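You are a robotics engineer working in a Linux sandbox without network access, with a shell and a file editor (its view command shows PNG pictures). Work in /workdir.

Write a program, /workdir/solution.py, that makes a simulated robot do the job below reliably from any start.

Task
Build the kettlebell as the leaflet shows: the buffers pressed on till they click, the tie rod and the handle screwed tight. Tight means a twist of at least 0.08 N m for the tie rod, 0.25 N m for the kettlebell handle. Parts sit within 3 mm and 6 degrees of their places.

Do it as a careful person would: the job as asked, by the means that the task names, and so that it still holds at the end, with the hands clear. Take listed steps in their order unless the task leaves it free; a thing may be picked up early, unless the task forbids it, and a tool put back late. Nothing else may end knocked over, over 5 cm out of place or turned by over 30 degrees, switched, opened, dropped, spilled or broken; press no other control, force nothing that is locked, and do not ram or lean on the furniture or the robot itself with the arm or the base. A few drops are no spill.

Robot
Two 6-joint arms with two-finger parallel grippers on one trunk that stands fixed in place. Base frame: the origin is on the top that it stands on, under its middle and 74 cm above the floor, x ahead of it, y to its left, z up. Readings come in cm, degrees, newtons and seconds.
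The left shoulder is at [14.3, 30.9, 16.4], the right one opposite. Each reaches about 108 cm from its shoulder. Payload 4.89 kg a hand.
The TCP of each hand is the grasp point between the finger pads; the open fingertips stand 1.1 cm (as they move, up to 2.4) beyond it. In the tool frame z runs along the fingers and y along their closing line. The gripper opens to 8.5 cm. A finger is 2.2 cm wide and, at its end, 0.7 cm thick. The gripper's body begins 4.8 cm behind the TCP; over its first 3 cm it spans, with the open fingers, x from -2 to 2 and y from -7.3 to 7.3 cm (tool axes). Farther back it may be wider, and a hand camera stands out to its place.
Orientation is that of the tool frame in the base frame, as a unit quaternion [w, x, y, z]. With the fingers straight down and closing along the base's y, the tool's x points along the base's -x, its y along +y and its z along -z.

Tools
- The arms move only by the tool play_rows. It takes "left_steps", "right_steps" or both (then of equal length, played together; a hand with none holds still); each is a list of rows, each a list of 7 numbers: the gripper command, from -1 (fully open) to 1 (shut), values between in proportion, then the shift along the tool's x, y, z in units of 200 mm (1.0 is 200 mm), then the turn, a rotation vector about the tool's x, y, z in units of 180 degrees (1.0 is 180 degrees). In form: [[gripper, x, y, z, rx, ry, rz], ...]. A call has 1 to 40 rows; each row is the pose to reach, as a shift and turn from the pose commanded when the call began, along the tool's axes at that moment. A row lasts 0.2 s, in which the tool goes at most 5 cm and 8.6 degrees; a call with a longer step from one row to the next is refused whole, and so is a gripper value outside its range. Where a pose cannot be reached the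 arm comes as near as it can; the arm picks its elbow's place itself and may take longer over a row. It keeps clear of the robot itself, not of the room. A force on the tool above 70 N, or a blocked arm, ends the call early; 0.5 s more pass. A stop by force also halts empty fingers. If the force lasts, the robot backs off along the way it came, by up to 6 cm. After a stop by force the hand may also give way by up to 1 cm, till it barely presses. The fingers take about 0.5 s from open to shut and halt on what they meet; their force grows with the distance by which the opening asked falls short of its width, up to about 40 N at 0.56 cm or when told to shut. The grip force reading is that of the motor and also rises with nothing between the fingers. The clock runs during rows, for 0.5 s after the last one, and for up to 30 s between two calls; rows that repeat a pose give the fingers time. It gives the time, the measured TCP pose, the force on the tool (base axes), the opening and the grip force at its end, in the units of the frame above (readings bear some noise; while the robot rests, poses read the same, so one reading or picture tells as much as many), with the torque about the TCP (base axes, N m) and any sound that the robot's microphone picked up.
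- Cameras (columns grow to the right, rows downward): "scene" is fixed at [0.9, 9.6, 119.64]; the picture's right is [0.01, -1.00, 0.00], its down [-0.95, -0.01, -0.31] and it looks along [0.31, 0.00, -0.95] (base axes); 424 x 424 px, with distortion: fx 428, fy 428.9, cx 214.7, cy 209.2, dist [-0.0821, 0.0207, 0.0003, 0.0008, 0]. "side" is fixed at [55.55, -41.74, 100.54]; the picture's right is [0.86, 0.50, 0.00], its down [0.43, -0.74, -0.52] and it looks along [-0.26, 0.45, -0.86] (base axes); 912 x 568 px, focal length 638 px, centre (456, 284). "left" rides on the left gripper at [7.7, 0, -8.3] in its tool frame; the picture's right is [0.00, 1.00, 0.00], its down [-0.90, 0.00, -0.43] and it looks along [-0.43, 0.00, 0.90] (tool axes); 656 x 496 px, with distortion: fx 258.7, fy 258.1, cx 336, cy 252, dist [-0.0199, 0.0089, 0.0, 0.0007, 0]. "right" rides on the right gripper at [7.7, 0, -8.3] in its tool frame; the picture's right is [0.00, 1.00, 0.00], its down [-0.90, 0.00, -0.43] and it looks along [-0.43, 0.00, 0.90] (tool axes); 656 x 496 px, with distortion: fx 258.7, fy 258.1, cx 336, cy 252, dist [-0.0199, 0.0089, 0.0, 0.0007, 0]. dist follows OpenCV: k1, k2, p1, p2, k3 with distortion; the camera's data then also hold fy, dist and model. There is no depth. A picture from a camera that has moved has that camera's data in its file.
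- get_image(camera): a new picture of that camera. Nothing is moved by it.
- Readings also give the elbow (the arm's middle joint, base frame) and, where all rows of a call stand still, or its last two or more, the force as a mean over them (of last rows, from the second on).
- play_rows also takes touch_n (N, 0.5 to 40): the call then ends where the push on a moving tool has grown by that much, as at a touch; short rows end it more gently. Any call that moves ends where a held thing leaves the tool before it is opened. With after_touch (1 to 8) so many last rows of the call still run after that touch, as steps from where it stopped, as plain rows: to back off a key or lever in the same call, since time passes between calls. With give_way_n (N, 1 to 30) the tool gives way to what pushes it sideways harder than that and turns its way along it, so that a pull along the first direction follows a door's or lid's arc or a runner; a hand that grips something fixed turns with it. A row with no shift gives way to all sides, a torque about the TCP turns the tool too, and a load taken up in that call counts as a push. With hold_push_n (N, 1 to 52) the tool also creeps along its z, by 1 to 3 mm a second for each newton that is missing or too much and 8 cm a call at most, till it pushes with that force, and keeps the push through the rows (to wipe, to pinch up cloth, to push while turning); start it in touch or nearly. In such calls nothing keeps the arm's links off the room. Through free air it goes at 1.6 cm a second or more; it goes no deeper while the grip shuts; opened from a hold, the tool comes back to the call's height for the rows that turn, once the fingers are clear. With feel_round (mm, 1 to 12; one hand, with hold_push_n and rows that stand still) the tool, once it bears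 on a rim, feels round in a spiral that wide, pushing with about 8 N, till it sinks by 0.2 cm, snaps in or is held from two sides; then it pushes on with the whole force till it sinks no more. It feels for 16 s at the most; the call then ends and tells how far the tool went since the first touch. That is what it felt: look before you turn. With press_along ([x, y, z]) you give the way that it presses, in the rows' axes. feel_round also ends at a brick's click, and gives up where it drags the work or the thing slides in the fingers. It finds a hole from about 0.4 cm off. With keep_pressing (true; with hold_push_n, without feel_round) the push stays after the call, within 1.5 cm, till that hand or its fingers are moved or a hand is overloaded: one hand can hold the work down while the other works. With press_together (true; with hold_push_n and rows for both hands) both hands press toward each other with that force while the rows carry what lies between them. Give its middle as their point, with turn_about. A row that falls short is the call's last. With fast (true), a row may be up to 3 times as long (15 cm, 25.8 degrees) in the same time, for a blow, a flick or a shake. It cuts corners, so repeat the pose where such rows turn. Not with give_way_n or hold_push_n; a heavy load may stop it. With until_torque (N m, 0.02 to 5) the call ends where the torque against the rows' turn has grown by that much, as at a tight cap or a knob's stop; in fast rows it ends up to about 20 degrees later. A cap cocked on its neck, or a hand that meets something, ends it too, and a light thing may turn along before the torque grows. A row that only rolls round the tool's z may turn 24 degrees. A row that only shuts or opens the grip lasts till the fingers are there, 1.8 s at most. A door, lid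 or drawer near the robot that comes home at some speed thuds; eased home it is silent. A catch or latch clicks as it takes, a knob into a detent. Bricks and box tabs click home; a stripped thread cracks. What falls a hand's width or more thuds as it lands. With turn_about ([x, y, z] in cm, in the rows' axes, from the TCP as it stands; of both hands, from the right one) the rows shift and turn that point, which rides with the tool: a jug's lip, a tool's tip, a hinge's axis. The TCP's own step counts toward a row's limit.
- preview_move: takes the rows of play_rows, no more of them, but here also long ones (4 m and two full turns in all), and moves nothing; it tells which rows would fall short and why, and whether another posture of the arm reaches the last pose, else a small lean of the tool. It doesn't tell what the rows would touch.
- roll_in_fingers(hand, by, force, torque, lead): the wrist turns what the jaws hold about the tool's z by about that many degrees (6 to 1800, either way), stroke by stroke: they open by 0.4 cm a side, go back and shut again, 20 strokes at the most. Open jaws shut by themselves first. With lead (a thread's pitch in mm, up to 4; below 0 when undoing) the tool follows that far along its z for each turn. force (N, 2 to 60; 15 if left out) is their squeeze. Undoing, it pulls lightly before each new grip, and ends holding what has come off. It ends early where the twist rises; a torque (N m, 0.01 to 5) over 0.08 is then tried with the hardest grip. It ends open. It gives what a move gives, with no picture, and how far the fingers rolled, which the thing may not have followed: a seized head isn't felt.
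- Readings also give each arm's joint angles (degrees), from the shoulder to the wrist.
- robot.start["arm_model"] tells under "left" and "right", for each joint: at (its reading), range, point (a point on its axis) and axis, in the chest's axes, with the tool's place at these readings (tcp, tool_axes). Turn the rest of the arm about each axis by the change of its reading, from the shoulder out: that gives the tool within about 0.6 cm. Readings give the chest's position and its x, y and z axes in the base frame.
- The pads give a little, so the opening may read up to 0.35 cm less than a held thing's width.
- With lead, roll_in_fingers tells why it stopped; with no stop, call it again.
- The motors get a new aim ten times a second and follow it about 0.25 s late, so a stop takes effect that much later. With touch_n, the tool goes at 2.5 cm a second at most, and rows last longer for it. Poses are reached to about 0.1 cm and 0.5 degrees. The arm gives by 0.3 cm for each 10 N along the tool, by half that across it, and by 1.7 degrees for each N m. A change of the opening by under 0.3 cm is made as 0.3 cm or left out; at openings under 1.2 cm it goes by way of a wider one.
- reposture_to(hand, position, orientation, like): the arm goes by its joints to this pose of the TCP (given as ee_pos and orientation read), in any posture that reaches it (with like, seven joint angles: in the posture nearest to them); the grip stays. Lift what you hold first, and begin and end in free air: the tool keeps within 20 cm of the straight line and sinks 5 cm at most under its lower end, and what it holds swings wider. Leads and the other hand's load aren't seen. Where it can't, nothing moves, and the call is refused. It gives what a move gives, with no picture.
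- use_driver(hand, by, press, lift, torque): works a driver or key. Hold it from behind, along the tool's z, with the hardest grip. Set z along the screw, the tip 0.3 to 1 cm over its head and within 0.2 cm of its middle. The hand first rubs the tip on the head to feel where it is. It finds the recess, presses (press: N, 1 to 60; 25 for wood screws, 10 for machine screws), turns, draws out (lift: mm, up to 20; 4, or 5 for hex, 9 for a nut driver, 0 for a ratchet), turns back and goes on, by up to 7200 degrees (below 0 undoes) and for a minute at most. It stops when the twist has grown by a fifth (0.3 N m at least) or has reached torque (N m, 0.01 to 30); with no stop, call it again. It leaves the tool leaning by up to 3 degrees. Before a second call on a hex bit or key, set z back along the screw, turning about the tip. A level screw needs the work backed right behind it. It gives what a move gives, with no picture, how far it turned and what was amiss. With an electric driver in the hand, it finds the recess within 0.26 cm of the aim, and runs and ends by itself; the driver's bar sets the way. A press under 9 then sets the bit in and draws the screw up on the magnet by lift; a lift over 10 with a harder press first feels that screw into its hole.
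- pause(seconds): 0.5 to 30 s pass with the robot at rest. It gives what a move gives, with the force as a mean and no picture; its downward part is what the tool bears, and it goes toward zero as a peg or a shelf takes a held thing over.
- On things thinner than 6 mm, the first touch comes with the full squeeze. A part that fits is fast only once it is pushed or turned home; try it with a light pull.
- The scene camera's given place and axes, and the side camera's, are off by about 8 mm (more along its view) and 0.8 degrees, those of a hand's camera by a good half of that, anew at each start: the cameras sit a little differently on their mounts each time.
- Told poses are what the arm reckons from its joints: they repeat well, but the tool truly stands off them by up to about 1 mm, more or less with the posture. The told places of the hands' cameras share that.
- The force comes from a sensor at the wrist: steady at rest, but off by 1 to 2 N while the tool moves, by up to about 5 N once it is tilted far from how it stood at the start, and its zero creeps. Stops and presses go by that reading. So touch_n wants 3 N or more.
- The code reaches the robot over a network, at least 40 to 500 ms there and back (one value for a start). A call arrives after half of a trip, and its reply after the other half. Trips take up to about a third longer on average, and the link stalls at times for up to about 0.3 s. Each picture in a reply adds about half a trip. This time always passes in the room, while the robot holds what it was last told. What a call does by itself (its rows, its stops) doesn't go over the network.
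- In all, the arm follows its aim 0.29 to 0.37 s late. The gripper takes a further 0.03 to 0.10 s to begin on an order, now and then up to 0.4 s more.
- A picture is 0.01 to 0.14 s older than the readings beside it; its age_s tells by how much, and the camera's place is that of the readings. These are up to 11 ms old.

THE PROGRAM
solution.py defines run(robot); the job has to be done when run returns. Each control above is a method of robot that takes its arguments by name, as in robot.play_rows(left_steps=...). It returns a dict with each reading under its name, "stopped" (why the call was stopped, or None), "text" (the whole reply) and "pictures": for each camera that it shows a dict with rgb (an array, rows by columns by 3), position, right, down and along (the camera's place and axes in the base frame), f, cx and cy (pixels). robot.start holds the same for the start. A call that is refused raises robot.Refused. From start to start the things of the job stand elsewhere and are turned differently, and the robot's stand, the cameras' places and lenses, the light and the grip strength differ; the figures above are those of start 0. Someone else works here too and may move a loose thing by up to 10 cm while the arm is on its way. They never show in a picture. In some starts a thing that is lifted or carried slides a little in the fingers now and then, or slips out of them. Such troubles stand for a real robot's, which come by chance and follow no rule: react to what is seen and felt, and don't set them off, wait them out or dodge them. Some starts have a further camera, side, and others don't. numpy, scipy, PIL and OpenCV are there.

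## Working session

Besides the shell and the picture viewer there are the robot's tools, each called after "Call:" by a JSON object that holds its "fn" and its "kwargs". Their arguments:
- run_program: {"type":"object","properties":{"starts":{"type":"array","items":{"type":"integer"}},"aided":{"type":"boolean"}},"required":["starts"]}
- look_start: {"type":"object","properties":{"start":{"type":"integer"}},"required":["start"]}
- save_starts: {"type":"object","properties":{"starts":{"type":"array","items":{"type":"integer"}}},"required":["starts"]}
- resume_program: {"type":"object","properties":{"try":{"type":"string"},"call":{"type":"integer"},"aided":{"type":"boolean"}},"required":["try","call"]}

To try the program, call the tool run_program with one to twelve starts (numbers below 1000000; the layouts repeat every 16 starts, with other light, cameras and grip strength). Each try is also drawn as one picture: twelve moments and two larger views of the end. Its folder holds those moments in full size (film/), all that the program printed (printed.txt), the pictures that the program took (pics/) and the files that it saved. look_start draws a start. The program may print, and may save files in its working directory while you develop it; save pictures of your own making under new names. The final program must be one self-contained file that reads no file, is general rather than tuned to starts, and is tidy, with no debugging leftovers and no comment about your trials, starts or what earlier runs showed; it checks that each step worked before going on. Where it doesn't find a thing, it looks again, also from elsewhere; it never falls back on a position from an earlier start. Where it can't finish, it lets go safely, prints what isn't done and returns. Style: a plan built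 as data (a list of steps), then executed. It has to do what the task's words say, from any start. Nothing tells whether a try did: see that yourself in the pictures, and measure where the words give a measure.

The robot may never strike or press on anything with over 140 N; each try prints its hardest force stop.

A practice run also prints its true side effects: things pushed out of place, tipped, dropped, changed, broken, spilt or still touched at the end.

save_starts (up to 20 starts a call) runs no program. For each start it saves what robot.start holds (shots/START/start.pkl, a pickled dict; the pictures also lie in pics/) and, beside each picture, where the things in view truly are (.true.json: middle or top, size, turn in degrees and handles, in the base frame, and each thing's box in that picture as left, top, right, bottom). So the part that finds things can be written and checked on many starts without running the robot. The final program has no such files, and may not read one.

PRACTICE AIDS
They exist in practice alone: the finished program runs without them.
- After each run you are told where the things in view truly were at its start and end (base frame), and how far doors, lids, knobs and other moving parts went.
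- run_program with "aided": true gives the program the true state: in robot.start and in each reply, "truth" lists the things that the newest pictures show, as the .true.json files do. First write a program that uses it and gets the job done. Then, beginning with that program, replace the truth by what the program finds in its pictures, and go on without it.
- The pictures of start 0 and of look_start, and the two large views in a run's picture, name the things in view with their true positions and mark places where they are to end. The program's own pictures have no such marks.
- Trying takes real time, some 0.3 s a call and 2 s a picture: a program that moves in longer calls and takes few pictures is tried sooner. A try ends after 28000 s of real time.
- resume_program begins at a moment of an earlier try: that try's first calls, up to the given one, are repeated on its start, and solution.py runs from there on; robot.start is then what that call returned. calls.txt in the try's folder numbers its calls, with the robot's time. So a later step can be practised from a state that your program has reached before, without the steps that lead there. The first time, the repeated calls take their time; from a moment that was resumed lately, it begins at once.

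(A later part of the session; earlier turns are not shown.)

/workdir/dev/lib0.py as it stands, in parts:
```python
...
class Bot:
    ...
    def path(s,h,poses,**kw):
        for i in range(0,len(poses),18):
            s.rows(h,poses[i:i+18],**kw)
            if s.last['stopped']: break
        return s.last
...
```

View /workdir/dev/inside_053.png

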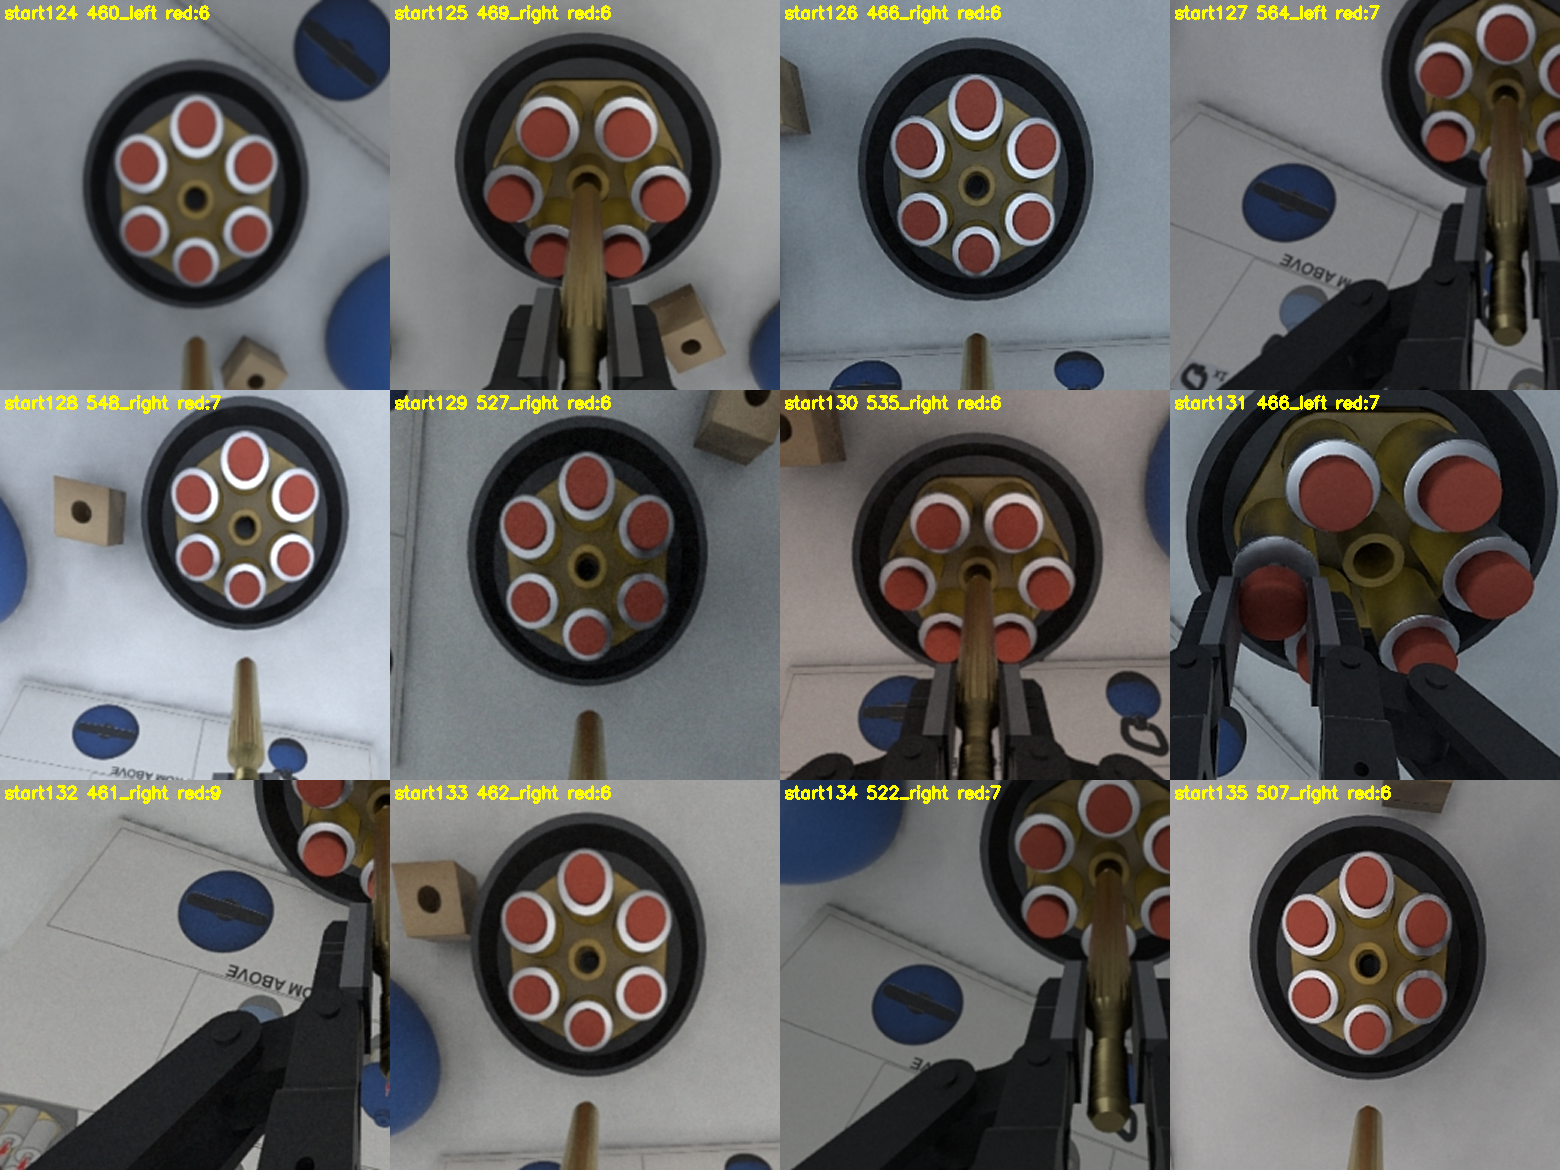

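```bash
cd /workdir && python3 - <<'E'
import glob,os,cv2,numpy as np
t=[]
for r,n in (('052_start127',564),('053_start132',461),('053_start134',522)):
    fs=sorted(glob.glob(f'runs/{r}/pics/*.png'),key=lambda f:int(os.path.basename(f).split('_')[0]))
    f=[f for f in fs if int(os.path.basename(f).split('_')[0])<n][-1]
    im=cv2.imread(f);cv2.putText(im,r+' '+os.path.basename(f),(4,18),0,0.55,(0,255,255),2);t.append(im)
cv2.imwrite('dev/inside_053b.png',np.hstack(t))
E
cmp solution.py dev/solution_clean_v6.py && cmp solution.py runs/053_start135/solution.py && echo unchanged; grep -n -i -E "\b(trial|debug|earlier run|start [0-9]+|TODO|hack)" solution.py; grep -n "print(" solution.py; grep -n "^import\|^from" solution.py; python3 -m pyflakes solution.py 2>&1 | head
```

```text
unchanged
1997:                print("Trying again:", caught)
2031:        print("The kettlebell is built.")
2033:        print(f"Stopped: {reason}. Not done: " + "; ".join(name for name, *_ in steps))
7:import contextlib
8:import copy
9:import itertools
10:import math
11:import re
12:from dataclasses import dataclass, replace
14:import cv2
15:import numpy as np
16:from scipy import ndimage
17:from scipy.spatial.distance import cdist
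18:from scipy.spatial.transform import Rotation
python3.13: No module named pyflakes
```

View /workdir/dev/inside_053b.png

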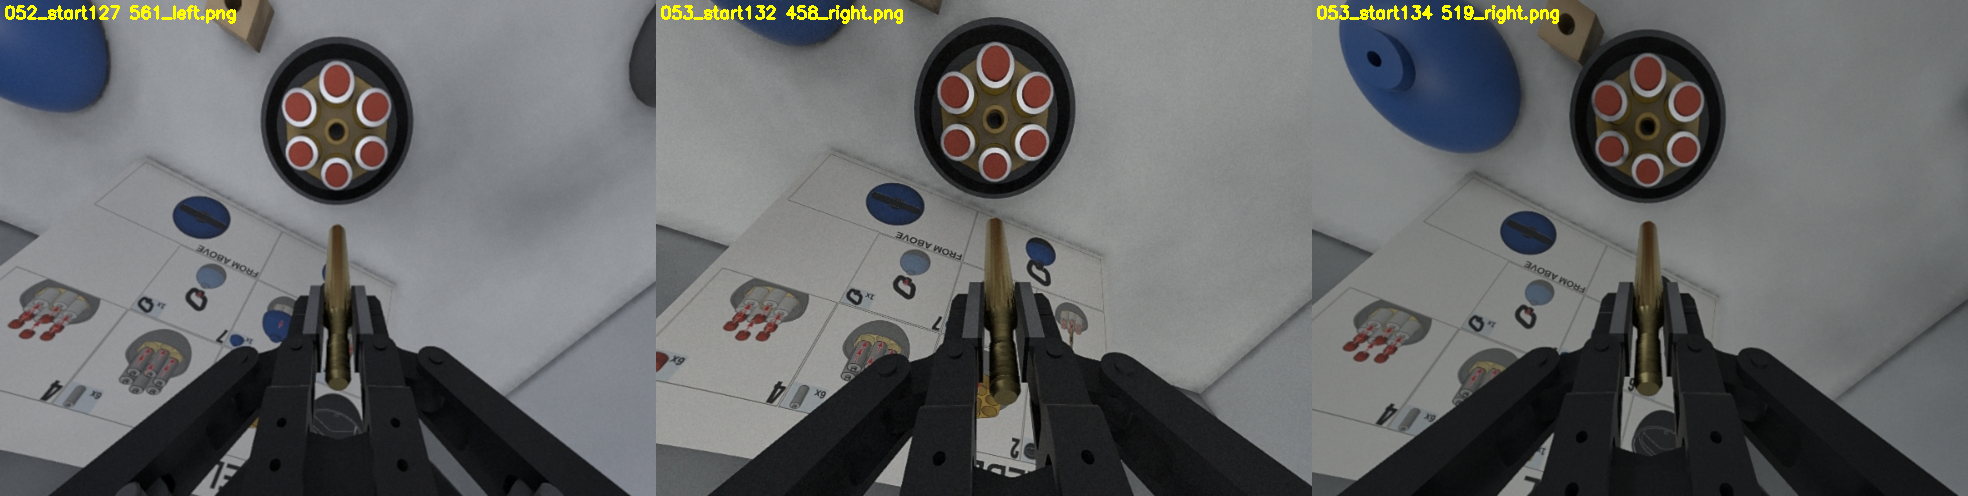

